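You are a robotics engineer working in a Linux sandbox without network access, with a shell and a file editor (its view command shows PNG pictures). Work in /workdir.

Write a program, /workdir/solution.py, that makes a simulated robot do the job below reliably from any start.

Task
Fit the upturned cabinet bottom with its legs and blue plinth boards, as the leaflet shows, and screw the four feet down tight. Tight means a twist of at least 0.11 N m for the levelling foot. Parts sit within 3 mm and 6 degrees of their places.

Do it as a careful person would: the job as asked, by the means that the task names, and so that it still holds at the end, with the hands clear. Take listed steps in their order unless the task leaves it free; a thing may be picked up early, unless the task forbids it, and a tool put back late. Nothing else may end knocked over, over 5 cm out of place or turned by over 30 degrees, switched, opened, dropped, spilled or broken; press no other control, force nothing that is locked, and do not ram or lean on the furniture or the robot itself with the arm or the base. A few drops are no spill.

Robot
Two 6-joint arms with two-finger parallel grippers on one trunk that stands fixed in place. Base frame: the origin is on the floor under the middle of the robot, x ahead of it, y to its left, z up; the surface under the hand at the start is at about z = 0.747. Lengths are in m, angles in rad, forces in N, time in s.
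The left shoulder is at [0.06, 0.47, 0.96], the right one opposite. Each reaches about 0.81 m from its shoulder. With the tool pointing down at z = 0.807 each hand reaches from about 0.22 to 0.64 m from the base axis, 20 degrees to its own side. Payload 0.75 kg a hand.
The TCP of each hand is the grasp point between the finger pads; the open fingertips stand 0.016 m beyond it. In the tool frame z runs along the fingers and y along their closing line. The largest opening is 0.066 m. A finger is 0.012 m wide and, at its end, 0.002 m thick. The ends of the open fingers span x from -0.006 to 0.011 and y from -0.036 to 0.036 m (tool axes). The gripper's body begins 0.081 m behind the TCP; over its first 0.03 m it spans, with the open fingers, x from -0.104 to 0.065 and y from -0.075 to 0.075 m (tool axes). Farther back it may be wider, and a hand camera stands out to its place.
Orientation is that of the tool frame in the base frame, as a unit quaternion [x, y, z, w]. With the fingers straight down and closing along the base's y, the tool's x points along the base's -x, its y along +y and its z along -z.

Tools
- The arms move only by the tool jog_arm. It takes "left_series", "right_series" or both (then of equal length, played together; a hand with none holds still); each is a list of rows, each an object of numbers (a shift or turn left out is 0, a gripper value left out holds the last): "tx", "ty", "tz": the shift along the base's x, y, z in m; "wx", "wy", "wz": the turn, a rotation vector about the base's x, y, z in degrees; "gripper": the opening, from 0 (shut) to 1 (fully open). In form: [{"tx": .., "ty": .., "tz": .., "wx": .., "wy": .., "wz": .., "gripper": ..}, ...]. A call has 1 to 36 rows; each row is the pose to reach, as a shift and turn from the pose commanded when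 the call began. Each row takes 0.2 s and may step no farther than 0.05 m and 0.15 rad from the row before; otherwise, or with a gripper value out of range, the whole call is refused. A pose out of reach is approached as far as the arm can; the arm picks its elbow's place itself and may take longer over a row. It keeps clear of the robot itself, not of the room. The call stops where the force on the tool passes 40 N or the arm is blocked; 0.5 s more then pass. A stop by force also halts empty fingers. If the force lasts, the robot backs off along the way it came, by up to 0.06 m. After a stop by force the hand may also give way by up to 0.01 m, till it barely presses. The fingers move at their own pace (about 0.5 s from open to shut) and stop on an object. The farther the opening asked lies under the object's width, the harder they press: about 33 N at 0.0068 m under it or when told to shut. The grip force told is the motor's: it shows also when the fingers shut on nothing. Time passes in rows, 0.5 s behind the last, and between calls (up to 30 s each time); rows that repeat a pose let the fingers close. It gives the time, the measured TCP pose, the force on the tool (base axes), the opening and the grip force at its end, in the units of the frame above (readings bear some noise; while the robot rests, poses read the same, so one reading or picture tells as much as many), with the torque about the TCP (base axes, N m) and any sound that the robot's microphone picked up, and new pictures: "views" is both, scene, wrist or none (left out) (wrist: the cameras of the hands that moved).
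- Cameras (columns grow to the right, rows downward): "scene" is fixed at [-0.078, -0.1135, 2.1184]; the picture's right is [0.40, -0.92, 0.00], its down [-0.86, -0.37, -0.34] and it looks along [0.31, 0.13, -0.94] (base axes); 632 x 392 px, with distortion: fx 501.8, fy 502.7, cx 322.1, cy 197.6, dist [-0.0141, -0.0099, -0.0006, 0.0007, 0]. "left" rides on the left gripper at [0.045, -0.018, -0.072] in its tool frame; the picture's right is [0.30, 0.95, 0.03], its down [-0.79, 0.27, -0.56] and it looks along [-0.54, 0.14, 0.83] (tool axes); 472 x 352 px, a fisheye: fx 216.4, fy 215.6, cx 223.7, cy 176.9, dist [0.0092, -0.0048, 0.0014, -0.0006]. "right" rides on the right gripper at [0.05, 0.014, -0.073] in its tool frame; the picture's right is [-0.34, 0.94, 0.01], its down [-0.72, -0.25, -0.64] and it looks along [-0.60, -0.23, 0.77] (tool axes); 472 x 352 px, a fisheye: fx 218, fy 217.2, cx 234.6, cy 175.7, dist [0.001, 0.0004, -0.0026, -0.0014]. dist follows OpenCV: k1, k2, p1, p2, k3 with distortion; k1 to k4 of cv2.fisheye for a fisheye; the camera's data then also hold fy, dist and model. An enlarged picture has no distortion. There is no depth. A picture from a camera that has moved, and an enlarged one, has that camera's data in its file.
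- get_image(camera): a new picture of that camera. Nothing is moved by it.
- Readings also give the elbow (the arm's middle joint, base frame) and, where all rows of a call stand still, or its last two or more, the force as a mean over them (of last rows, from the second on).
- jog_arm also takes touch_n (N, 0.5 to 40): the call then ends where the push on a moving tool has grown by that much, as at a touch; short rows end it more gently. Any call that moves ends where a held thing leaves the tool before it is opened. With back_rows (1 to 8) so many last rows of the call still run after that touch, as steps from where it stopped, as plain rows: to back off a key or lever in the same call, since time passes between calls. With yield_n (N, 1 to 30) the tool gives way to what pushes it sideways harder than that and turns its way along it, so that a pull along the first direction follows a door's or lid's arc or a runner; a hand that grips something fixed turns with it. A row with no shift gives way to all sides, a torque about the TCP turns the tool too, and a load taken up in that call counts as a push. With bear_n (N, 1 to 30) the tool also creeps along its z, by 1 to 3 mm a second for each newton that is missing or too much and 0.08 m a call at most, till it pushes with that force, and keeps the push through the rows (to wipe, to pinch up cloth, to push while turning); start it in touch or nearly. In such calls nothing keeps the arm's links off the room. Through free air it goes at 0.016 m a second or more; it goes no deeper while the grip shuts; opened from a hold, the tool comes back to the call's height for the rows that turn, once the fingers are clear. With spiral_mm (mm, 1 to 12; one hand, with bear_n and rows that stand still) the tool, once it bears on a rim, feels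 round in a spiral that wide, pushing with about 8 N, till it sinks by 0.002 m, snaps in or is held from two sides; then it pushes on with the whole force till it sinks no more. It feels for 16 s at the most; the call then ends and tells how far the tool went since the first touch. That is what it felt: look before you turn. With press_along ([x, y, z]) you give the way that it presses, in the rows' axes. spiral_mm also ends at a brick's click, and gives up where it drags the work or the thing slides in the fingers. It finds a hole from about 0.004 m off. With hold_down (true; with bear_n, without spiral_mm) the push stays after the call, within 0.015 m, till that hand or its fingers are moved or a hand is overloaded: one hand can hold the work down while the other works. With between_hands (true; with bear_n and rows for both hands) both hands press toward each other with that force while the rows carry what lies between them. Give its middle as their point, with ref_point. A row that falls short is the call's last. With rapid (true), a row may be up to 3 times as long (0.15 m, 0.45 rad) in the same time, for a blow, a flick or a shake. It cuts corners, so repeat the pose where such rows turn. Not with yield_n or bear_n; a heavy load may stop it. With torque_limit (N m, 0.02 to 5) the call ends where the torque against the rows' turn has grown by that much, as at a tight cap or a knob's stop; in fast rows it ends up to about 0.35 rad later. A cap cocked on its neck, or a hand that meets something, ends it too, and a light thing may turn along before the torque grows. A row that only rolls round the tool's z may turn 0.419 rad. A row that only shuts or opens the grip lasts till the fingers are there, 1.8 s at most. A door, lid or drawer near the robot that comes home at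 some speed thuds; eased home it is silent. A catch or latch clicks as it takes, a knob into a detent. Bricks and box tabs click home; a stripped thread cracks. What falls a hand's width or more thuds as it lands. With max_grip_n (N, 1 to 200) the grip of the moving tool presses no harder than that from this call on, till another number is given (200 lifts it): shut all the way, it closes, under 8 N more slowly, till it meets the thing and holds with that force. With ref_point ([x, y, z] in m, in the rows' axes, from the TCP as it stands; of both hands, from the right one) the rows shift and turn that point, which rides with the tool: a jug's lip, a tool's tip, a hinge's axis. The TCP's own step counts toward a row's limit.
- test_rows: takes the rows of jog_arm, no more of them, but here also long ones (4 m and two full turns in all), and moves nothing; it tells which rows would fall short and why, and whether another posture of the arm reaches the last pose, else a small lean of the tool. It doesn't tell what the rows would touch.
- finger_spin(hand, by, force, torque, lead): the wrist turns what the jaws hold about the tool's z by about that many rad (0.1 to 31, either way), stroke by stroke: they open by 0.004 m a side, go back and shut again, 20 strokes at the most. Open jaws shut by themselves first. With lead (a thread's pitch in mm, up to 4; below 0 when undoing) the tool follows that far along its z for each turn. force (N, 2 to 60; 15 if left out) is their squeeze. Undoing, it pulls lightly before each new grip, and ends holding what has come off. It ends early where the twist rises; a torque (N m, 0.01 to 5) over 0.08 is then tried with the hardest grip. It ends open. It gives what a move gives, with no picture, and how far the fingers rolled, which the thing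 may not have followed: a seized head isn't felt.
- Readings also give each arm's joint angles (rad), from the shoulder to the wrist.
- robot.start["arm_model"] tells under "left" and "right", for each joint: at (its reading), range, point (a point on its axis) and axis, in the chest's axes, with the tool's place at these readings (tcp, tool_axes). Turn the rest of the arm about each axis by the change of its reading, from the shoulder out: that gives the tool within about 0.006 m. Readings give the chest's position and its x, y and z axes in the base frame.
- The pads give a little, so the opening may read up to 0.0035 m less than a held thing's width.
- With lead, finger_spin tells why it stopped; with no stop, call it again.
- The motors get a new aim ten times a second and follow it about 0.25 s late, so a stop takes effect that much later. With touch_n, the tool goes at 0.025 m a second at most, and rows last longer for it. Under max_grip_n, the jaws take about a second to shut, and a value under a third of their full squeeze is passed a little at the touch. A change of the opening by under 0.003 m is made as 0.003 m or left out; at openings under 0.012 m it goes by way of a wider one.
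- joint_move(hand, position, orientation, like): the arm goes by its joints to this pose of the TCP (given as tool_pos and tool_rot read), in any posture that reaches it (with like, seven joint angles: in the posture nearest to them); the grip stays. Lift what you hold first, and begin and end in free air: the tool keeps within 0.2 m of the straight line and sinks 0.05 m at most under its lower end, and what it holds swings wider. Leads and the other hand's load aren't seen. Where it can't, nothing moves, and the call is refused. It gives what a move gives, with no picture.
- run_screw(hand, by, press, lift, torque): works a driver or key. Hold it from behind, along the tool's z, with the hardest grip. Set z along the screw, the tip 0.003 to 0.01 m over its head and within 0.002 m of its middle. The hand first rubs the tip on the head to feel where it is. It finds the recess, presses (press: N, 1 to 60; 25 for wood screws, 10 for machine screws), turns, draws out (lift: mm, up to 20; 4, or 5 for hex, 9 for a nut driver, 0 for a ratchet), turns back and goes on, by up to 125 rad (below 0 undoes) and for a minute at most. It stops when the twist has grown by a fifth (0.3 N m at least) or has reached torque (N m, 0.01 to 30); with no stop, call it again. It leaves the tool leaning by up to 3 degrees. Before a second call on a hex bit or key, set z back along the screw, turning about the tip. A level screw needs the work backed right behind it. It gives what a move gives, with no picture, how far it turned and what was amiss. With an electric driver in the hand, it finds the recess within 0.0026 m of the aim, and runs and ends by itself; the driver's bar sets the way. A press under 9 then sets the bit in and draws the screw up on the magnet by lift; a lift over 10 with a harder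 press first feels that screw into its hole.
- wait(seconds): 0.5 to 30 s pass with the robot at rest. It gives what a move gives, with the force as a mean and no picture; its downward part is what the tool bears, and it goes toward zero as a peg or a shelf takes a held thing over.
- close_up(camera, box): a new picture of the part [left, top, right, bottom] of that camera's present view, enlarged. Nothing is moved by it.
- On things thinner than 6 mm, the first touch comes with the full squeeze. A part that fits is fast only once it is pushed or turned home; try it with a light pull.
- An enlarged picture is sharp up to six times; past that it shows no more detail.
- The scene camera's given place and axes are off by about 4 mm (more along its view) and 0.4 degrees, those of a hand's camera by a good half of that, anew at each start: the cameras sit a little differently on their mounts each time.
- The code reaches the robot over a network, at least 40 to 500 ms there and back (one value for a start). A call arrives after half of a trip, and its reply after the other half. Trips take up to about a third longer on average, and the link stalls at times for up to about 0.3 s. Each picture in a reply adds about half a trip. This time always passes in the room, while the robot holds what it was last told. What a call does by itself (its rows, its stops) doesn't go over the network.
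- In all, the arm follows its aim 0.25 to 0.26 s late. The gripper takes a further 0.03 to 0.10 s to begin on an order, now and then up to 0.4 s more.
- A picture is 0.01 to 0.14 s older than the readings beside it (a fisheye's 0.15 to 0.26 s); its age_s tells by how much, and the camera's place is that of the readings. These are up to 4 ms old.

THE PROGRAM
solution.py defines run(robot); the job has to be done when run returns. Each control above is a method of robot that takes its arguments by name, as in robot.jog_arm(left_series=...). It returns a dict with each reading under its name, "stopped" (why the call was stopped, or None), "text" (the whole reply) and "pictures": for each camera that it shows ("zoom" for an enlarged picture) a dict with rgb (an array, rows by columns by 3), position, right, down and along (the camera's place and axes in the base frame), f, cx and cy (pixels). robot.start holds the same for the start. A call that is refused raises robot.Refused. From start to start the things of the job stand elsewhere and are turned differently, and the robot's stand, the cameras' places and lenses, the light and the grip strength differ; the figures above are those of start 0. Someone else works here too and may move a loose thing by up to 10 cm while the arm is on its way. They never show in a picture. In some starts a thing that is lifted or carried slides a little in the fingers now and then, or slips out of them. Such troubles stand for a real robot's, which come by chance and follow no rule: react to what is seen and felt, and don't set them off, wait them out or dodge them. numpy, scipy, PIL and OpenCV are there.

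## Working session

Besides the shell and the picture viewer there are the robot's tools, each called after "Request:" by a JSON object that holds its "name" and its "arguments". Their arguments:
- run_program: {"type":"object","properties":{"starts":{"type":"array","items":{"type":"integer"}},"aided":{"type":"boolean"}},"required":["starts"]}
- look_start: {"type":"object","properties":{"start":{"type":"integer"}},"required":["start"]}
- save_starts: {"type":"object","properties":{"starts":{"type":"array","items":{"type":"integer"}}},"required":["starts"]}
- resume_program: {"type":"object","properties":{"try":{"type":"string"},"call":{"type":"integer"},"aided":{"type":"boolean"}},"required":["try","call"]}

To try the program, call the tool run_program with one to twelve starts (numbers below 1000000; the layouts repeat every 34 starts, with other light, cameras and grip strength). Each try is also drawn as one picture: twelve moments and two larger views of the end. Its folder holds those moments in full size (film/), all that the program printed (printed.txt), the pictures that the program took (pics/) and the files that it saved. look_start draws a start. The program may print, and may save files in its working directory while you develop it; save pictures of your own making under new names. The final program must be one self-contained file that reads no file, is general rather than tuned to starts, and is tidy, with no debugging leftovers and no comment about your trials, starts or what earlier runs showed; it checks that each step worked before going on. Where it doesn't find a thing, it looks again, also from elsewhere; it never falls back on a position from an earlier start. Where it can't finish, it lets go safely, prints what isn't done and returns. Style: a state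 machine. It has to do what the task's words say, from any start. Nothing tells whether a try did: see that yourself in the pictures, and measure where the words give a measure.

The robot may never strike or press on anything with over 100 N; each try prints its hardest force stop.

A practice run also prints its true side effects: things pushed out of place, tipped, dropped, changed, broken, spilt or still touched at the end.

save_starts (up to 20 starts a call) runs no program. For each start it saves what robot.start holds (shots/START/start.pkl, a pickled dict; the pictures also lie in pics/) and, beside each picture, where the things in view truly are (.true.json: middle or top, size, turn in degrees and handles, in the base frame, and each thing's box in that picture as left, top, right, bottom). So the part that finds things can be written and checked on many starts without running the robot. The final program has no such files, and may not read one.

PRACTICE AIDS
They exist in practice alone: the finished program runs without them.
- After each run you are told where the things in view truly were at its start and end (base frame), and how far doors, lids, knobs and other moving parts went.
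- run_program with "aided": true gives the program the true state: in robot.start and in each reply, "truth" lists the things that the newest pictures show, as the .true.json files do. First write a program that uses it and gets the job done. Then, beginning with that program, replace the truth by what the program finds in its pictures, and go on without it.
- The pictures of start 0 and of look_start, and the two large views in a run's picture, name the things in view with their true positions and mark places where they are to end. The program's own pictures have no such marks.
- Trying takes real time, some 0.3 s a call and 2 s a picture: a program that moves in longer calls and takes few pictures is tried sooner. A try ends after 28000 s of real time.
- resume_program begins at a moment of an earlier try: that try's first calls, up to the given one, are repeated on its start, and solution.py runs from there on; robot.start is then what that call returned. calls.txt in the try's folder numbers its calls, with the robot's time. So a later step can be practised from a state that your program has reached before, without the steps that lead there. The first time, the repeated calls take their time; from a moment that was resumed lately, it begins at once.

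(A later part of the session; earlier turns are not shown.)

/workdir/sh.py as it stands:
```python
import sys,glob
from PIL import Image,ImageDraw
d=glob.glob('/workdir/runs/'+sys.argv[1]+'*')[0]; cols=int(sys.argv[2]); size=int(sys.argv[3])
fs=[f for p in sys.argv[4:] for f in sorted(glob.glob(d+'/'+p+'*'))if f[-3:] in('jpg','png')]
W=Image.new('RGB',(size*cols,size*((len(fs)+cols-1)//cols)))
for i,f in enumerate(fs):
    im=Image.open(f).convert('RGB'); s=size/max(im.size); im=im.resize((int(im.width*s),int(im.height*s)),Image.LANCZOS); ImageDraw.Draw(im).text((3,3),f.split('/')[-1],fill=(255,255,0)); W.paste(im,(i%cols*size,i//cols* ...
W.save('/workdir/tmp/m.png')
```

```bash
cd /workdir; wc runs/019_start21/trace.txt; cut -c1-170 runs/019_start21/trace.txt | grep -v "see work" | head -230
```

```text
  412  4189 22529 runs/019_start21/trace.txt
SEEK_PANEL #0 t=0 real=0 
     see panel 0.96 340 [14.9 -3.8 -15.1 0.7 1.0 0.7] #4
SURVEY #4 t=13 real=10 
     see panel 0.89 295 [4.9 -8.3 1.0 -0.0 -0.3 -0.6] #6
     see panel 0.96 265 [2.3 2.0 -0.2 0.2 -0.1 0.1] #8
     see panel 0.78 352 [-1.9 -2.0 -1.5 0.2 0.1 -0.1] #10
     see panel 0.92 301 [3.6 4.5 9.5 -1.4 -4.1 2.4] #14
     see panel 0.93 248 [1.1 -0.6 -0.2 -0.1 -0.1 -0.1] #16
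     see panel 0.78 326 [3.4 -1.3 -0.4 -0.0 -0.3 -0.0] #18
    found {'long': 2, 'short': 2, 'leg': 4, 'socket': 4, 'foot': 4} long 7.0 (396,337,788) t1; short 8.5 (343,-165,788) t0; foot 9.6 (369,-100,772) t0; foot 9.6 (308,-103
CHOOSE #18 t=62 real=126 
APPROACH #18 t=62 real=127 far left socket left cost 0.0 final True lean 0/0 at [290.2 128.9 772.0]
     see socket 0.78 201 [-0.0 0.7 1.1 -0.4 -0.2 -1.3] #23
     see socket 0.57 187 [-0.2 0.8 1.4 -0.0 -0.1 -1.1] #23
     see socket 0.72 206 [-0.1 0.2 -0.4 0.1 -0.1 0.0] #26
     see socket 0.55 189 [-0.6 0.0 0.3 0.2 0.5 -0.0] #26
GRASP #26 t=115 real=156 
    grip 0.0 -> 41.5 F [1.5 -0.2 3.7] [-1.1 -0.1 -0.5 -0.0 0.1 -0.1]
    grip 47.2 -> 47.5 F [1.1 -1.6 0.5] 
CHOOSE #30 t=122 real=163 
APPROACH #30 t=122 real=163 far left socket left cost 0.0 final True lean 0/0 at [294.5 39.6 770.5]
     see socket 0.81 181 [-3.3 -1.7 1.0 -0.9 -0.0 1.1] #32
     see socket 0.56 207 [-3.9 1.2 5.2 3.4 -0.3 1.3] #32
     see socket 0.79 189 [0.2 -0.4 1.8 0.5 -0.0 -0.1] #34
     see socket 0.58 206 [-0.3 0.6 2.9 2.2 1.3 -0.1] #34
GRASP #34 t=130 real=170 
    grip 0.0 -> 30.3 F [-0.4 -0.2 5.9] [-0.3 0.2 -0.1 -0.1 -0.2 0.5]
CARRY #36 t=134 real=172 
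     see socket 0.71 167 [0.2 0.0 -0.3 0.1 0.3 0.1] #40
     see panel 0.91 293 [-0.9 -2.2 0.0 0.1 -0.0 -0.0] #40
INSERT #40 t=140 real=181 
    hover 19.2 [-0.3 -1.1 19.4 -0.1 -0.0 -0.2] F [0.6 -1.5 2.5] #41
     see socket 0.71 176 [0.0 0.0 0.0 0.9 -0.0 0.1] #43
     see panel 0.87 247 [-0.4 0.2 0.2 0.0 0.0 -0.0] #43
    hover 14.7 [-0.1 -0.3 14.2 -0.0 0.2 -0.1] F [-0.6 -0.7 2.2] #45
    press 8 [0.0 0.2 1.4 0.2 0.0 -0.1] F [2.4 -1.0 12.5] load 9 #50
    press 22 [0.3 0.0 1.4 -0.1 -0.1 0.0] F [0.9 -0.1 24.9] load 23 #52
RELEASE #53 t=157 real=204 
    grip 40.2 -> 40.4 F [1.2 -0.5 -1.3] 
VERIFY #55 t=160 real=207 
     see panel 0.92 313 [-0.0 -0.1 0.3 0.1 0.0 0.0] #57
     see socket 0.74 378 [-0.3 -0.1 -0.8 0.1 -0.1 -0.1] #57
     see socket 0.51 412 [-0.8 0.5 -0.0 0.8 0.9 -0.3] #57
    misfit [-0.2 -0.0 0.6 0.1 -0.1 0.1] True
CHOOSE #57 t=160 real=209 
APPROACH #57 t=160 real=209 far right socket left cost 0.0 final True lean 1/0 at [285.5 191.9 772.3]
     see socket 0.85 188 [1.0 -0.6 0.3 -0.4 0.6 0.2] #59
     see socket 0.58 207 [-0.6 1.6 3.9 3.0 2.0 0.0] #59
     see socket 0.79 189 [0.0 0.2 0.4 -0.0 -0.1 0.0] #61
     see socket 0.59 206 [-1.3 2.4 3.6 3.0 1.2 -0.1] #61
GRASP #61 t=169 real=216 
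    grip 0.0 -> 35.8 F [1.4 -0.1 1.8] [-0.6 0.9 -0.9 -0.0 0.0 -0.2]
    grip 47.2 -> 46.9 F [1.6 -1.9 1.7] 
CHOOSE #65 t=176 real=222 
APPROACH #65 t=176 real=222 far right socket left cost 0.0 final True lean 0/0 at [290.1 129.8 772.7]
     see socket 0.83 189 [-1.1 -1.5 0.2 -0.2 0.3 -0.1] #67
     see socket 0.60 206 [-1.3 1.0 3.6 3.4 -0.3 0.1] #67
     see socket 0.81 188 [-0.1 0.2 0.1 -0.1 0.0 0.1] #69
     see socket 0.57 206 [-0.6 1.8 2.0 2.1 0.8 -0.1] #69
GRASP #69 t=182 real=227 
    grip 0.0 -> 33.6 F [0.1 0.4 3.2] [-0.7 -0.2 0.3 0.1 0.1 0.7]
CARRY #71 t=185 real=230 
     see socket 0.68 170 [-2.1 -0.6 0.7 2.0 -1.0 -0.4] #75
INSERT #75 t=194 real=241 
    hover 19.2 [-1.3 -0.9 19.5 -0.2 0.0 -0.2] F [1.0 -0.8 1.4] #76
     see socket 0.67 169 [-0.0 0.1 0.2 0.1 -0.4 0.2] #78
    hover 14.7 [0.8 -1.3 16.6 -0.3 -0.1 0.0] F [-0.4 0.6 2.2] #81
    press 8 [-0.2 -0.7 2.7 -0.1 -0.1 -0.1] F [-2.8 0.6 9.9] load 9 #87
    press 22 [-0.1 -0.6 2.6 0.0 -0.1 -0.2] F [-8.5 5.1 20.8] load 23 #90
RELEASE #91 t=215 real=270 
    grip 40.2 -> 40.4 F [-3.0 2.6 0.3] 
VERIFY #93 t=219 real=273 
     see socket 0.74 380 [0.4 1.2 -1.1 0.6 -0.3 0.4] #95
     see socket 0.49 412 [0.3 1.2 -1.0 0.6 0.0 0.4] #95
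    misfit [0.1 0.5 1.7 0.6 -0.4 0.2] True
CHOOSE #95 t=219 real=276 
APPROACH #95 t=219 real=276 near left socket left cost 0.1 final True lean 0/0 at [286.5 191.5 773.1]
     see socket 0.82 206 [1.5 2.3 -0.7 0.1 -0.1 -0.3] #98
     see socket 0.61 189 [1.2 2.2 -0.3 0.3 0.3 -0.3] #98
     see socket 0.75 206 [0.2 -0.2 0.6 0.1 -0.1 0.0] #100
     see socket 0.56 190 [-0.1 -0.3 1.1 0.1 0.4 0.1] #100
GRASP #100 t=232 real=284 
    grip 0.0 -> 30.4 F [-1.3 1.4 5.1] [-0.2 0.8 0.1 -0.1 0.1 0.1]
CARRY #102 t=235 real=287 
     see socket 0.75 181 [0.1 1.0 -0.1 -0.2 -0.1 -0.1] #106
INSERT #106 t=242 real=295 
    hover 19.2 [0.3 0.1 18.7 -0.2 -0.0 -0.3] F [0.1 -0.4 2.9] #107
     see socket 0.75 170 [-0.0 0.1 0.0 0.1 0.6 0.1] #109
    hover 14.7 [-0.4 0.3 13.9 0.0 0.2 0.2] F [-1.2 0.5 2.0] #110
    press 8 [-0.7 0.7 1.9 0.2 0.1 -0.1] F [-1.4 -1.0 11.1] load 9 #115
    press 22 [-0.3 0.4 1.6 0.1 0.1 0.0] F [-1.4 2.1 22.5] load 24 #117
RELEASE #118 t=257 real=317 
    grip 40.2 -> 40.4 F [-0.8 0.7 -1.0] 
VERIFY #120 t=260 real=319 
     see socket 0.75 412 [-0.0 -0.8 0.0 -0.3 0.1 -0.2] #122
     see socket 0.53 378 [-0.1 -0.7 0.3 0.1 -0.0 -0.2] #122
    misfit [-0.6 -0.3 1.9 -0.2 0.3 -0.2] True
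CHOOSE #122 t=260 real=322 
APPROACH #122 t=260 real=322 near right socket left cost 0.5 final True lean 18/8 at [316.6 536.2 757.9]
     see socket 0.83 207 [-2.8 -0.2 0.8 -5.9 -0.0 0.9] #125
     see socket 0.64 193 [-4.1 0.7 -3.5 -3.0 1.3 1.0] #125
     see socket 0.87 206 [-0.3 -0.5 1.1 -0.0 -0.0 0.0] #128
     see socket 0.61 191 [-1.7 0.1 -2.9 1.6 1.7 -0.1] #128
GRASP #128 t=275 real=333 
    grip 0.0 -> 30.4 F [-4.0 0.5 9.5] [-1.1 -0.8 0.8 -0.2 0.2 -0.2]
CARRY #130 t=278 real=335 
     see socket 0.77 173 [-1.5 2.0 -0.4 0.4 -0.8 -0.9] #135
INSERT #135 t=292 real=348 
    hover 19.2 [0.7 2.0 18.2 0.3 -0.0 0.1] F [-0.8 1.0 1.5] #136
     see socket 0.79 174 [-0.0 0.0 0.1 0.3 -0.0 0.0] #138
    hover 14.7 [0.2 -0.5 15.7 -0.2 0.0 -0.1] F [1.1 -1.6 2.8] #139
    press 8 [0.3 0.1 1.4 0.1 0.0 0.1] F [1.4 -0.4 13.8] load 9 #145
    press 22 [0.5 0.2 1.4 0.2 0.1 0.0] F [1.6 0.2 23.7] load 23 #148
RELEASE #149 t=309 real=375 
    grip 40.2 -> 40.4 F [-1.4 2.2 0.5] 
VERIFY #151 t=312 real=377 
     see socket 0.75 412 [-0.2 -0.1 -0.4 -0.2 -0.6 0.1] #153
     see socket 0.53 380 [-0.6 -0.1 0.1 -0.0 -0.4 0.3] #153
    misfit [0.1 0.3 1.1 0.1 -0.5 0.1] True
CHOOSE #153 t=312 real=379 
APPROACH #153 t=312 real=380 far left leg left cost 0.0 final True lean 1/0 at [305.1 -36.1 790.2]
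     see leg 0.90 114 [0.4 -1.0 -0.2 -0.5 0.0 2.3] #155
     see leg 0.91 120 [0.2 0.0 0.9 -0.4 -0.1 0.2] #157
GRASP #157 t=322 real=387 
    grip 0.0 -> 22.9 F [-1.9 4.5 2.1] [-0.0 0.4 -1.0 0.1 -0.1 0.1]
CARRY #159 t=326 real=389 
     see leg 0.87 135 [-0.0 0.2 0.2 -0.9 0.1 0.1] #164
INSERT #164 t=336 real=402 
    hover 29.5 [0.2 -0.0 29.6 0.1 -0.1 -0.0] F [-1.0 0.5 1.8] #165
     see leg 0.85 135 [-0.1 0.0 0.1 0.0 0.0 0.1] #167
    hover 25.0 [0.2 -0.7 26.0 0.1 -0.2 -0.1] F [0.7 -0.8 2.3] #168
    press 8 [-0.3 -0.2 1.3 -0.1 0.2 -0.0] F [0.3 0.0 14.3] load 9 #176
    press 22 [-0.1 -0.2 1.3 0.0 0.0 -0.0] F [-1.3 1.6 22.7] load 23 #178
RELEASE #179 t=354 real=434 
    grip 32.9 -> 33.0 F [-1.9 0.4 -1.8] 
VERIFY #181 t=357 real=437 
     see leg 0.74 220 [0.0 -0.0 0.1 -0.4 0.2 0.3] #183
    misfit [-0.2 -0.3 1.4 -0.5 0.2 0.2] True
CHOOSE #183 t=357 real=440 
APPROACH #183 t=357 real=440 far right leg left cost 0.8 final True lean 15/15 at [427.2 -31.0 791.0]
     see leg 0.93 118 [0.1 -0.3 -1.7 -0.2 -0.1 1.8] #185
     see leg 0.90 120 [0.1 -0.2 1.4 0.1 -0.0 0.1] #187
GRASP #187 t=369 real=448 
    grip 0.0 -> 23.1 F [5.7 -7.1 5.6] [-0.4 -0.1 -0.9 -0.1 0.2 0.1]
CARRY #189 t=372 real=451 
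     see leg 0.87 139 [-0.2 -0.4 -0.1 -0.1 0.1 -0.0] #193
INSERT #193 t=380 real=463 
    hover 29.5 [-0.0 -0.4 29.5 -0.1 -0.1 0.2] F [1.0 -0.5 2.0] #194
     see leg 0.89 139 [-0.0 0.0 0.1 -0.1 0.0 0.0] #196
    hover 25.0 [0.4 0.4 25.0 -0.2 -0.1 0.1] F [1.0 -1.3 2.5] #197
    press 8 [-0.1 -0.3 1.5 0.1 0.1 0.1] F [-2.9 1.9 10.1] load 9 #206
    press 22 [0.2 -0.5 1.4 -0.0 0.1 0.1] F [-5.1 4.5 20.1] load 23 #209
RELEASE #210 t=400 real=503 
    grip 32.9 -> 33.0 F [-4.4 3.8 -0.7] 
VERIFY #212 t=403 real=506 
     see leg 0.83 224 [0.2 0.3 -0.2 -0.0 -0.1 -0.1] #214
    misfit [0.2 -0.3 1.2 -0.1 0.0 0.3] True
CHOOSE #214 t=403 real=508 
APPROACH #214 t=403 real=508 near left leg left cost 2.6 final True lean 30/30 at [548.7 -6.2 787.6]
     see leg 0.81 139 [1.0 -0.4 0.9 -0.3 -0.2 -3.7] #216
     see leg 0.80 139 [-0.1 0.0 0.4 -0.1 -0.1 -0.4] #220
GRASP #220 t=416 real=516 
    grip 0.0 -> 23.2 F [2.3 -1.8 2.9] [0.1 -0.7 0.8 -0.0 -0.2 0.2]
CARRY #222 t=420 real=519 
     see leg 0.86 139 [0.5 -0.2 -0.0 -0.2 0.4 0.2] #227
INSERT #227 t=433 real=533 
    hover 29.5 [0.0 1.2 28.5 0.1 -0.3 0.1] F [-2.8 2.0 1.2] #228
     see leg 0.89 139 [-0.1 0.0 0.0 0.0 -0.0 0.2] #230
    hover 25.0 [0.2 -0.4 25.5 0.1 0.1 0.1] F [-0.8 -0.8 2.9] #232
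    press 8 [0.2 0.1 1.7 -0.2 -0.1 0.2] F [-0.2 1.5 10.6] load 9 #240
    press 22 [0.7 0.3 1.2 -0.2 -0.2 0.1] F [-3.5 5.3 20.6] load 23 #242
RELEASE #243 t=454 real=567 
    grip 32.9 -> 33.1 F [1.4 -0.8 -3.1] 
VERIFY #245 t=457 real=570 
     see leg 0.88 224 [-0.4 0.1 -0.5 0.0 0.2 0.1] #247
    misfit [0.6 0.3 1.0 -0.2 -0.2 0.2] True
CHOOSE #247 t=457 real=572 
APPROACH #247 t=457 real=572 near right leg right cost 1.5 final True lean 23/23 at [540.1 -91.8 787.8]
     see leg 0.82 139 [-0.2 -0.4 0.7 -0.5 -0.1 0.6] #252
     see leg 0.82 139 [-0.3 0.1 1.1 0.0 0.1 0.1] #254
GRASP #254 t=481 real=587 
    grip 0.0 -> 23.2 F [2.7 2.2 4.1] [0.7 0.8 -0.6 -0.0 -0.4 0.3]
CARRY #256 t=484 real=589 
     see leg 0.85 123 [1.4 0.3 0.5 0.0 1.1 -0.1] #260
INSERT #260 t=493 real=600 
    hover 29.5 [1.0 -1.0 31.6 -0.1 0.2 0.0] F [-4.2 -5.6 0.2] #261
     see leg 0.86 125 [0.1 0.2 -0.1 0.0 0.2 0.0] #263
    hover 25.0 [0.7 0.3 25.9 0.4 -0.3 0.1] F [-0.4 0.1 1.1] #264
    press 8 [0.7 1.2 1.2 0.1 -0.1 -0.1] F [-3.2 -7.0 8.3] load 9 #274
    press 22 [0.9 1.3 1.1 0.1 0.0 -0.0] F [-2.4 -4.3 19.1] load 23 #278
RELEASE #279 t=515 real=645 
    grip 32.9 -> 33.3 F [-6.9 -10.1 -0.8] 
VERIFY #281 t=518 real=647 
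     see leg 0.80 220 [-0.5 -1.6 -2.7 -0.3 0.0 0.0] #283
    misfit [-0.4 -0.5 1.2 -0.2 0.1 0.2] True
CHOOSE #283 t=518 real=650 
APPROACH #283 t=518 real=650 far long board left cost 0.2 final True lean 0/0 at [389.5 408.4 787.2]
     see long 0.78 369 [0.0 -0.9 0.4 0.0 -0.0 -0.8] #287
     see long 0.79 345 [-0.2 0.1 0.9 -0.0 -0.0 0.0] #290
GRASP #290 t=543 real=666 
    grip 0.0 -> 10.3 F [-1.6 0.4 2.9] [-0.4 -0.9 0.5 0.2 -0.1 0.3]
CARRY #292 t=547 real=670 
     !! #294 stopped in row 4 (left hand): the held thing left the tool; the commanded pose is now the measured one | stopped in row 4 (left hand): the held thing left th
INSPECT #294 t=550 real=675 
    found {'long': 1} long 5.2 (390,405,785) t1
CHOOSE #300 t=563 real=690 
APPROACH #300 t=563 real=690 far long board left cost 0.2 final True lean 1/0 at [390.5 405.7 785.8]
     see long 0.79 354 [-1.3 0.3 1.8 0.5 -0.1 -0.5] #302
     see long 0.78 353 [-0.2 0.1 0.7 0.0 0.0 -0.0] #304
GRASP #304 t=572 real=697 
    grip 0.0 -> 10.5 F [2.2 0.8 2.7] [-0.2 -0.6 0.2 -0.4 0.0 0.2]
CARRY #306 t=576 real=700 
     see long 0.75 276 [0.8 0.1 -4.7 0.7 -0.1 -0.1] #311
INSERT #311 t=587 real=714 
    hover 41.5 [0.7 0.9 41.4 -0.0 -0.2 -0.3] F [0.4 -1.1 1.6] #312
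     see long 0.78 276 [-0.0 -0.1 -0.6 -0.5 -0.1 0.1] #314
    hover 37.0 [-0.5 0.1 36.8 -0.2 0.1 0.2] F [-0.8 -0.2 1.3] #315
    press 8 [0.4 0.2 0.1 -0.1 0.0 -0.0] F [2.7 -1.9 12.4] load 8 #326
    press 22 [0.6 0.2 -0.0 0.2 -0.2 -0.1] F [-2.0 0.4 20.4] load 23 #329
RELEASE #330 t=610 real=750 
    grip 20.1 -> 20.4 F [1.1 -0.8 -0.5] 
VERIFY #332 t=613 real=754 
     see long 0.71 438 [0.1 0.1 -0.3 0.0 0.1 0.1] #334
    misfit [0.9 -0.1 -0.3 0.1 -0.2 0.0] True
CHOOSE #334 t=613 real=757 
APPROACH #334 t=613 real=757 near long board left cost 0.0 final True lean 1/0 at [396.2 337.5 788.9]
     see long 0.81 366 [0.7 -0.8 -1.0 -0.4 -0.1 -0.4] #336
     see long 0.82 344 [-0.2 -0.0 0.3 -0.2 0.1 -0.0] #338
GRASP #338 t=624 real=764 
    grip 0.0 -> 10.5 F [-0.1 -1.1 3.1] [-0.4 -0.1 -0.9 -0.1 0.1 -0.2]
```

```bash
cd /workdir; ls runs/019_start21/ | grep -v "^s[0-9]" | head -50; ls runs/019_start21/film
```

```text
asm_src.py
calls.txt
ck122.pkl
ck153.pkl
ck18.pkl
ck183.pkl
ck214.pkl
ck247.pkl
ck283.pkl
ck294.pkl
ck30.pkl
ck300.pkl
ck334.pkl
ck367.pkl
ck388.pkl
ck433.pkl
ck472.pkl
ck558.pkl
ck57.pkl
ck605.pkl
ck620.pkl
ck65.pkl
ck95.pkl
film
film.png
log.pkl
pics
printed.txt
solution.py
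trace.txt
00_0s.png
01_33s.png
02_109s.png
03_140s.png
04_197s.png
05_255s.png
06_357s.png
07_453s.png
08_626s.png
09_775s.png
10_1013s.png
11_1075s.png
```

```bash
cd /workdir; cut -c1-200 runs/019_start21/trace.txt | awk '/GRASP #338/{f=1} f' 
```

```text
GRASP #338 t=624 real=764 
    grip 0.0 -> 10.5 F [-0.1 -1.1 3.1] [-0.4 -0.1 -0.9 -0.1 0.1 -0.2]
CARRY #340 t=627 real=768 
     see long 0.77 277 [-0.4 0.0 -3.9 -0.4 0.1 -0.5] #344
     see work 0.76 1115 [0.5 0.2 0.9 0.0 -0.0 -0.4] #344
INSERT #344 t=635 real=779 
    hover 41.5 [0.8 0.4 41.4 0.0 -0.3 0.3] F [1.2 -0.8 1.3] #345
     see long 0.79 277 [0.0 -0.0 -0.2 0.2 0.1 0.1] #347
     see work 0.78 1084 [-0.1 0.3 0.4 -0.0 0.1 -0.0] #347
    hover 37.0 [0.3 0.4 35.7 0.3 0.2 -0.1] F [-2.2 -0.1 1.3] #348
    press 8 [-0.8 0.2 0.3 -0.1 0.3 0.0] F [1.2 -0.5 12.5] load 9 #359
    press 22 [-0.7 0.1 0.3 -0.1 0.2 0.1] F [-0.1 2.3 20.7] load 23 #362
RELEASE #363 t=658 real=828 
    grip 20.1 -> 20.4 F [4.4 -3.8 -1.0] 
VERIFY #365 t=660 real=831 
     see work 0.72 1504 [0.3 -0.1 0.9 -0.0 -0.1 -0.2] #367
     see long 0.72 441 [0.2 0.1 -0.5 0.1 -0.1 -0.0] #367
    misfit [-0.7 0.2 -0.3 -0.0 0.3 -0.0] True
CHOOSE #367 t=660 real=833 
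APPROACH #367 t=660 real=836 left short board right cost 3.0 final False lean 0/0 at [493.4 -158.3 787.2]
     see short 0.89 94 [-0.6 0.4 1.8 -0.1 0.1 -0.5] #372
     see short 0.85 94 [-0.8 0.1 1.4 -0.1 0.2 0.1] #375
GRASP #375 t=687 real=852 
    grip 0.0 -> 10.2 F [-2.0 -2.8 2.7] [0.4 -0.9 -0.3 0.0 -0.3 -0.2]
CARRY #377 t=691 real=855 
     see short 0.79 95 [1.3 0.6 0.9 0.4 0.2 -0.3] #381
     see work 0.65 851 [0.2 0.8 1.2 0.1 -0.1 -0.1] #381
SET_DOWN #381 t=698 real=866 
    hover 6.0 [-0.3 -0.3 6.5 0.4 0.0 -0.4] F [-0.3 -1.8 1.4] #382
    press 2 [-0.2 1.3 2.3 0.3 0.1 0.2] F [0.6 3.0 7.2] load 3 #385
RELEASE #386 t=706 real=876 
    grip 20.1 -> 20.1 F [-2.3 -6.5 -0.7] 
CHOOSE #388 t=709 real=879 
APPROACH #388 t=709 real=879 left short board left cost 0.0 final True lean 0/0 at [262.9 35.5 788.9]
     see short 0.98 94 [0.6 -0.5 0.1 0.1 0.0 -0.3] #393
     see short 0.84 94 [-0.4 -0.2 -0.4 0.1 -0.0 -0.1] #396
GRASP #396 t=736 real=896 
    grip 0.0 -> 10.2 F [0.2 -0.7 3.1] [0.8 0.0 0.4 -0.1 0.1 -0.2]
CARRY #398 t=740 real=899 
     see short 0.85 94 [-0.2 0.5 0.6 -0.3 -0.4 -0.3] #402
     see work 0.64 2450 [-0.2 -0.2 0.2 -0.0 -0.0 0.0] #402
INSERT #402 t=747 real=911 
    hover 73.7 [-0.1 -0.5 73.3 -0.4 -0.1 -0.3] F [-0.2 -0.5 0.9] #403
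     see short 0.85 94 [-0.2 0.0 -0.1 -0.0 -0.1 -0.1] #405
     see work 0.68 2261 [-0.1 -0.0 0.5 -0.0 -0.1 0.0] #405
    hover 69.2 [-0.3 0.3 69.1 -0.0 0.0 -0.0] F [0.3 -1.0 1.9] #406
    press 8 [0.6 1.0 24.1 0.3 0.3 0.1] F [-0.7 -0.3 9.7] load 8 #419
    press 22 [-1.6 1.0 -2.6 0.3 0.4 -0.1] F [-0.9 -0.3 22.2] load 23 #428
RELEASE #429 t=779 real=991 
    grip 20.1 -> 20.1 F [-1.0 0.8 -0.9] 
VERIFY #431 t=782 real=994 
     see work 0.38 1784 [0.0 0.7 -0.4 0.1 -0.0 0.0] #433
     see work 0.40 1753 [-0.9 1.2 -0.5 -0.2 -0.4 0.2] #433
     see short 0.89 184 [0.8 0.7 0.6 -0.2 0.3 -0.0] #433
    misfit [-0.6 1.7 -2.0 0.1 0.7 -0.1] False
CHOOSE #433 t=782 real=997 
APPROACH #433 t=782 real=997 left short board left cost 0.0 final True lean 1/0 at [415.7 259.9 799.4]
     see short 0.94 94 [0.6 -0.1 2.1 -0.0 -0.7 0.1] #435
     see short 0.96 93 [0.2 -0.2 -0.2 -0.0 -0.3 -0.2] #437
GRASP #437 t=789 real=1003 
    grip 0.0 -> 10.2 F [1.1 -1.5 4.0] [-0.3 -0.3 -0.1 -0.3 0.1 -0.1]
CARRY #439 t=792 real=1007 
     see short 0.81 94 [-0.6 -0.4 0.7 0.2 -0.3 -0.1] #443
     see work 0.45 2419 [0.1 0.5 0.3 -0.0 -0.0 0.0] #443
     see work 0.46 2459 [-0.5 0.9 0.7 -0.1 -0.2 0.1] #443
INSERT #443 t=796 real=1019 
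    hover 73.7 [-0.3 -0.6 72.7 0.1 -0.1 -0.3] F [0.0 -0.2 1.3] #444
     see short 0.82 94 [-0.4 -0.0 0.1 0.0 0.1 -0.1] #446
     see work 0.45 2232 [-0.3 0.2 -0.0 -0.0 -0.0 -0.0] #446
     see work 0.45 2213 [-0.7 0.4 0.1 -0.0 -0.1 0.1] #446
    hover 69.2 [-0.3 -0.3 69.1 -0.2 0.2 0.1] F [0.9 -0.4 1.5] #447
    press 8 [-0.0 1.1 0.7 0.3 0.1 0.0] F [-1.3 0.3 11.9] load 9 #465
    press 22 [0.3 1.1 0.7 0.3 -0.0 0.0] F [-1.0 0.6 20.8] load 23 #467
RELEASE #468 t=827 real=1077 
    grip 20.1 -> 20.1 F [0.1 1.9 -2.7] 
VERIFY #470 t=830 real=1081 
     see work 0.52 1857 [0.6 -0.1 -0.9 0.0 -0.1 -0.3] #472
     see short 0.92 188 [0.1 0.2 0.3 -0.0 0.1 0.2] #472
    misfit [0.1 1.0 1.0 0.2 0.2 0.2] True
CHOOSE #472 t=830 real=1084 
APPROACH #472 t=830 real=1084 right short board right cost 4.1 final True lean 30/30 at [343.7 -165.5 788.6]
     see short 0.98 94 [-0.1 0.3 0.2 -0.1 0.0 0.6] #476
     see short 0.91 102 [-0.2 -0.2 0.7 -0.1 -0.0 0.0] #478
GRASP #478 t=851 real=1097 
    grip 0.0 -> 10.2 F [0.2 -0.9 3.3] [-2.0 -0.0 -0.8 0.2 0.3 0.4]
CARRY #480 t=854 real=1102 
     see short 0.85 103 [0.3 0.7 0.2 -0.3 0.5 0.1] #485
     see work 0.54 1092 [0.1 -0.4 -0.5 -0.1 0.0 -0.2] #485
INSERT #485 t=867 real=1119 
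    hover 73.7 [0.6 -0.2 76.9 0.2 -0.1 -0.1] F [-0.5 -1.8 1.6] #486
     see short 0.85 98 [0.1 0.1 -0.1 -0.0 0.1 -0.0] #488
     see work 0.54 1122 [0.0 0.1 -0.2 -0.0 0.0 -0.0] #488
    hover 69.2 [0.4 -0.5 68.9 -0.0 -0.2 -0.1] F [2.5 4.0 2.0] #489
    press 8 [-0.2 0.4 65.6 0.0 -0.1 0.1] F [-0.3 2.5 9.1] load 9 #494
     see short 0.81 98 [-0.0 0.0 0.2 0.0 0.2 0.0] #498
     see work 0.54 1112 [-0.0 0.1 -0.1 -0.0 0.0 -0.1] #498
    hover 69.2 [-0.5 -0.0 66.1 -0.1 0.1 0.2] F [1.7 4.6 1.3] #501
    press 9 [1.2 0.7 65.7 0.2 -0.3 0.1] F [2.2 5.7 11.7] load 9 #505
     see short 0.83 99 [-0.1 -0.0 0.0 -0.2 0.3 -0.2] #509
     see work 0.54 1124 [-0.1 -0.0 -0.4 0.0 0.0 -0.1] #509
    hover 69.2 [0.4 1.3 72.0 0.2 -0.1 -0.0] F [-1.0 -0.4 1.7] #512
    press 10 [1.6 0.1 65.6 0.0 -0.4 0.1] F [-2.6 -1.2 11.7] load 11 #518
     see short 0.83 98 [-0.1 -0.1 0.3 -0.0 0.4 0.2] #522
     see work 0.60 1172 [-0.9 -0.0 -1.0 0.2 0.2 -0.4] #522
    hover 69.2 [0.3 -1.0 69.0 -0.2 0.0 0.0] F [0.6 1.1 1.7] #524
    press 11 [3.4 -0.9 -1.8 -0.2 -0.5 -0.2] F [-3.3 -8.7 13.3] load 11 #547
    press 22 [3.5 -0.8 -2.0 -0.2 -0.5 -0.0] F [-2.9 -7.6 19.0] load 22 #553
RELEASE #554 t=947 real=1304 
    grip 20.1 -> 20.1 F [-2.6 -4.8 0.2] 
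VERIFY #556 t=950 real=1307 
     see work 0.27 1660 [-1.4 1.0 -0.9 -0.1 -0.0 0.1] #558
     see work 0.31 1796 [8.5 -8.3 1.6 0.4 -0.4 -1.3] #558
     see short 0.87 227 [-0.4 -0.2 1.1 -0.4 0.1 0.0] #558
    misfit [3.3 0.2 -0.6 -0.7 -0.3 0.1] False
CHOOSE #558 t=950 real=1311 
APPROACH #558 t=950 real=1311 right short board left cost 0.1 final True lean 1/0 at [429.7 50.5 800.8]
     see short 0.94 94 [2.5 -0.5 1.1 0.0 0.3 -0.2] #563
     see short 0.93 94 [-0.3 0.1 0.7 0.0 0.5 0.1] #566
GRASP #566 t=986 real=1332 
    grip 0.0 -> 10.0 F [0.1 -0.5 3.2] [-0.2 0.3 -1.4 -0.1 0.2 0.1]
CARRY #568 t=989 real=1336 
     see short 0.84 94 [0.1 0.2 -0.8 -0.1 -0.5 -0.2] #572
     see work 0.47 2401 [-0.9 0.1 0.6 -0.0 0.1 -0.0] #572
     see work 0.50 2410 [-1.7 1.0 1.5 -0.4 -0.4 -0.1] #572
INSERT #572 t=993 real=1348 
    hover 73.7 [0.1 -1.0 76.6 -0.3 -0.1 -0.2] F [-3.5 2.6 0.2] #573
     see short 0.84 94 [0.3 0.1 -0.2 -0.0 -0.1 -0.0] #575
     see work 0.48 2402 [-0.3 0.2 0.2 -0.1 -0.0 -0.0] #575
     see work 0.49 2412 [-0.5 0.7 0.7 -0.2 -0.2 -0.1] #575
    hover 69.2 [0.6 -0.1 69.7 -0.3 -0.2 0.2] F [0.0 -0.9 1.3] #576
    press 8 [-2.1 -0.2 -0.6 0.2 0.3 -0.1] F [-5.0 4.0 9.8] load 8 #596
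    press 22 [-1.5 -0.5 -0.7 0.2 0.2 -0.1] F [-7.0 7.4 19.8] load 23 #600
RELEASE #601 t=1029 real=1455 
    grip 20.1 -> 20.1 F [1.6 0.2 -1.1] 
VERIFY #603 t=1032 real=1459 
     see work 0.40 2452 [-0.2 -0.1 -0.5 0.2 -0.1 0.1] #605
     see work 0.41 2529 [-3.7 -4.0 1.0 0.2 -0.6 -1.0] #605
     see short 0.91 188 [-0.5 0.4 0.7 -0.1 -0.2 0.0] #605
    misfit [-1.9 0.1 0.1 0.2 -0.0 -0.1] True
CHOOSE #605 t=1032 real=1464 
APPROACH #605 t=1032 real=1465 far left foot left cost 0.9 final True lean 15/15 at [308.3 -103.5 772.6]
     see foot 0.87 140 [0.4 -0.3 -1.1 -0.1 0.2 1.2] #607
     see foot 0.88 154 [0.1 -0.1 0.9 -0.4 0.2 1.2] #609
GRASP #609 t=1047 real=1474 
    grip 0.0 -> 38.2 F [-0.1 -1.3 3.4] [1.4 -0.6 0.4 0.1 -0.0 0.0]
CARRY #611 t=1050 real=1477 
     see foot 0.75 159 [0.1 0.0 -0.5 0.1 -0.3 1.2] #616
     see work 0.40 1251 [-0.8 -0.5 0.4 -0.1 0.1 -0.1] #616
     see work 0.40 1260 [-1.1 -0.2 0.7 -0.2 -0.2 0.0] #616
INSERT #616 t=1064 real=1496 
    hover 22.1 [0.3 0.4 22.4 0.1 -0.3 -0.1] F [0.4 -0.5 2.6] #617
     see foot 0.74 160 [-0.1 -0.1 0.2 -0.4 0.1 0.3] #619
     see work 0.40 1188 [-0.9 -0.7 0.7 -0.1 0.1 -0.1] #619
     see work 0.42 1198 [-1.4 -1.1 0.9 -0.1 -0.3 -0.4] #619
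    hover 17.6 [0.4 0.4 17.6 0.1 -0.1 0.2] F [0.5 0.1 2.6] #620
START_THREAD #620 t=1075 real=1508 
```

View /workdir/runs/019_start21/film.png

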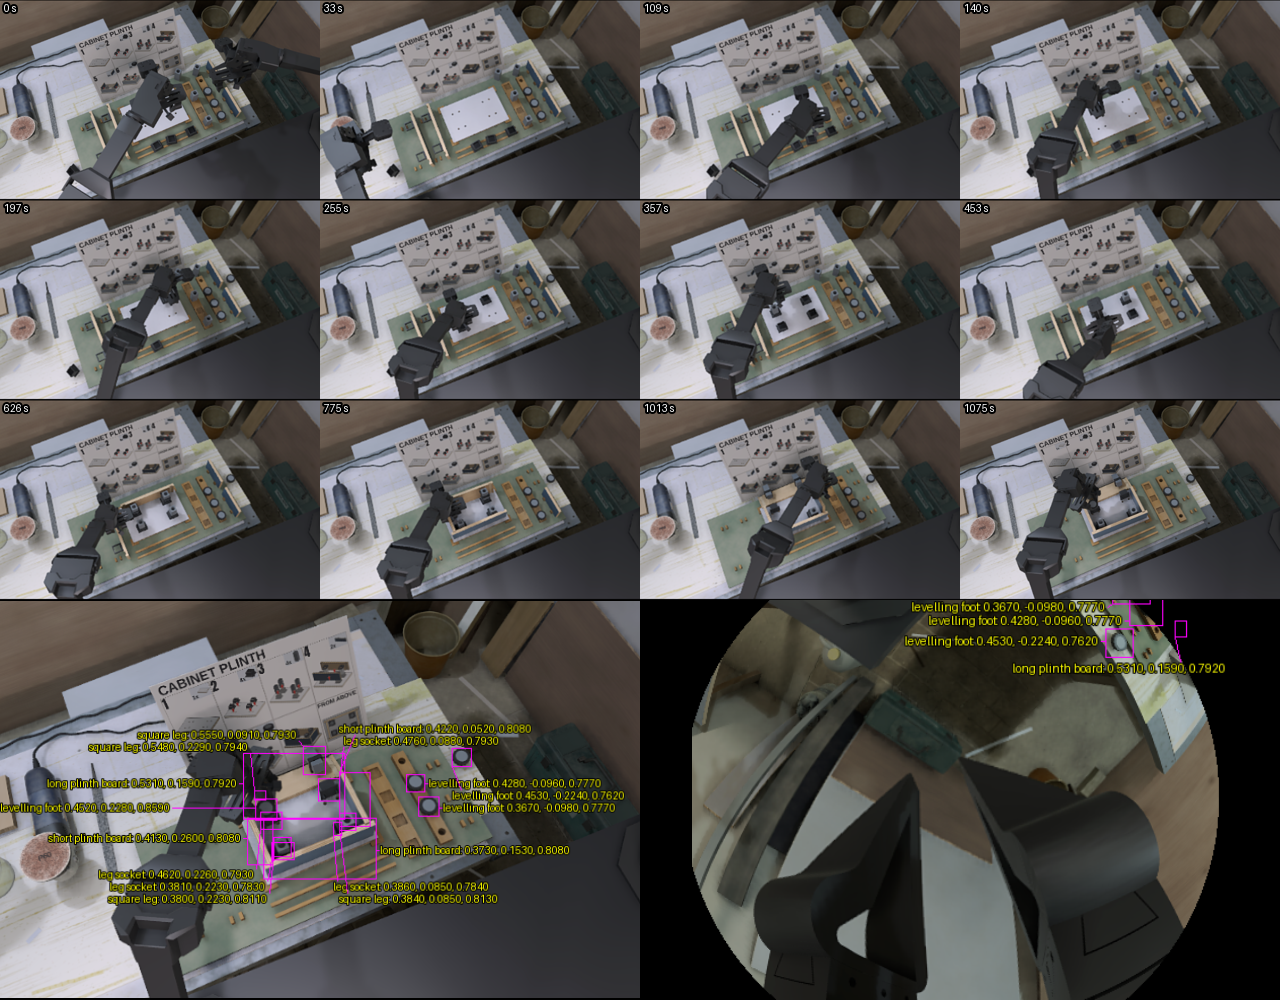

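```bash
cd /workdir; ls runs/019_start21/ | grep -E "^s(405|433|443|472|488|522|558)"; python sh.py 019_start21 3 620 s405_*work s433_*work s472_*work s522_*work s558_*work
```

```text
s405_122_short.jpg
s405_123_work.jpg
s433_124_work.jpg
s433_125_work.jpg
s433_126_short.jpg
s443_129_short.jpg
s443_130_work.jpg
s443_131_work.jpg
s472_135_work.jpg
s472_136_short.jpg
s488_141_short.jpg
s488_142_work.jpg
s522_147_short.jpg
s522_148_work.jpg
s558_149_work.jpg
s558_150_work.jpg
s558_151_short.jpg
```

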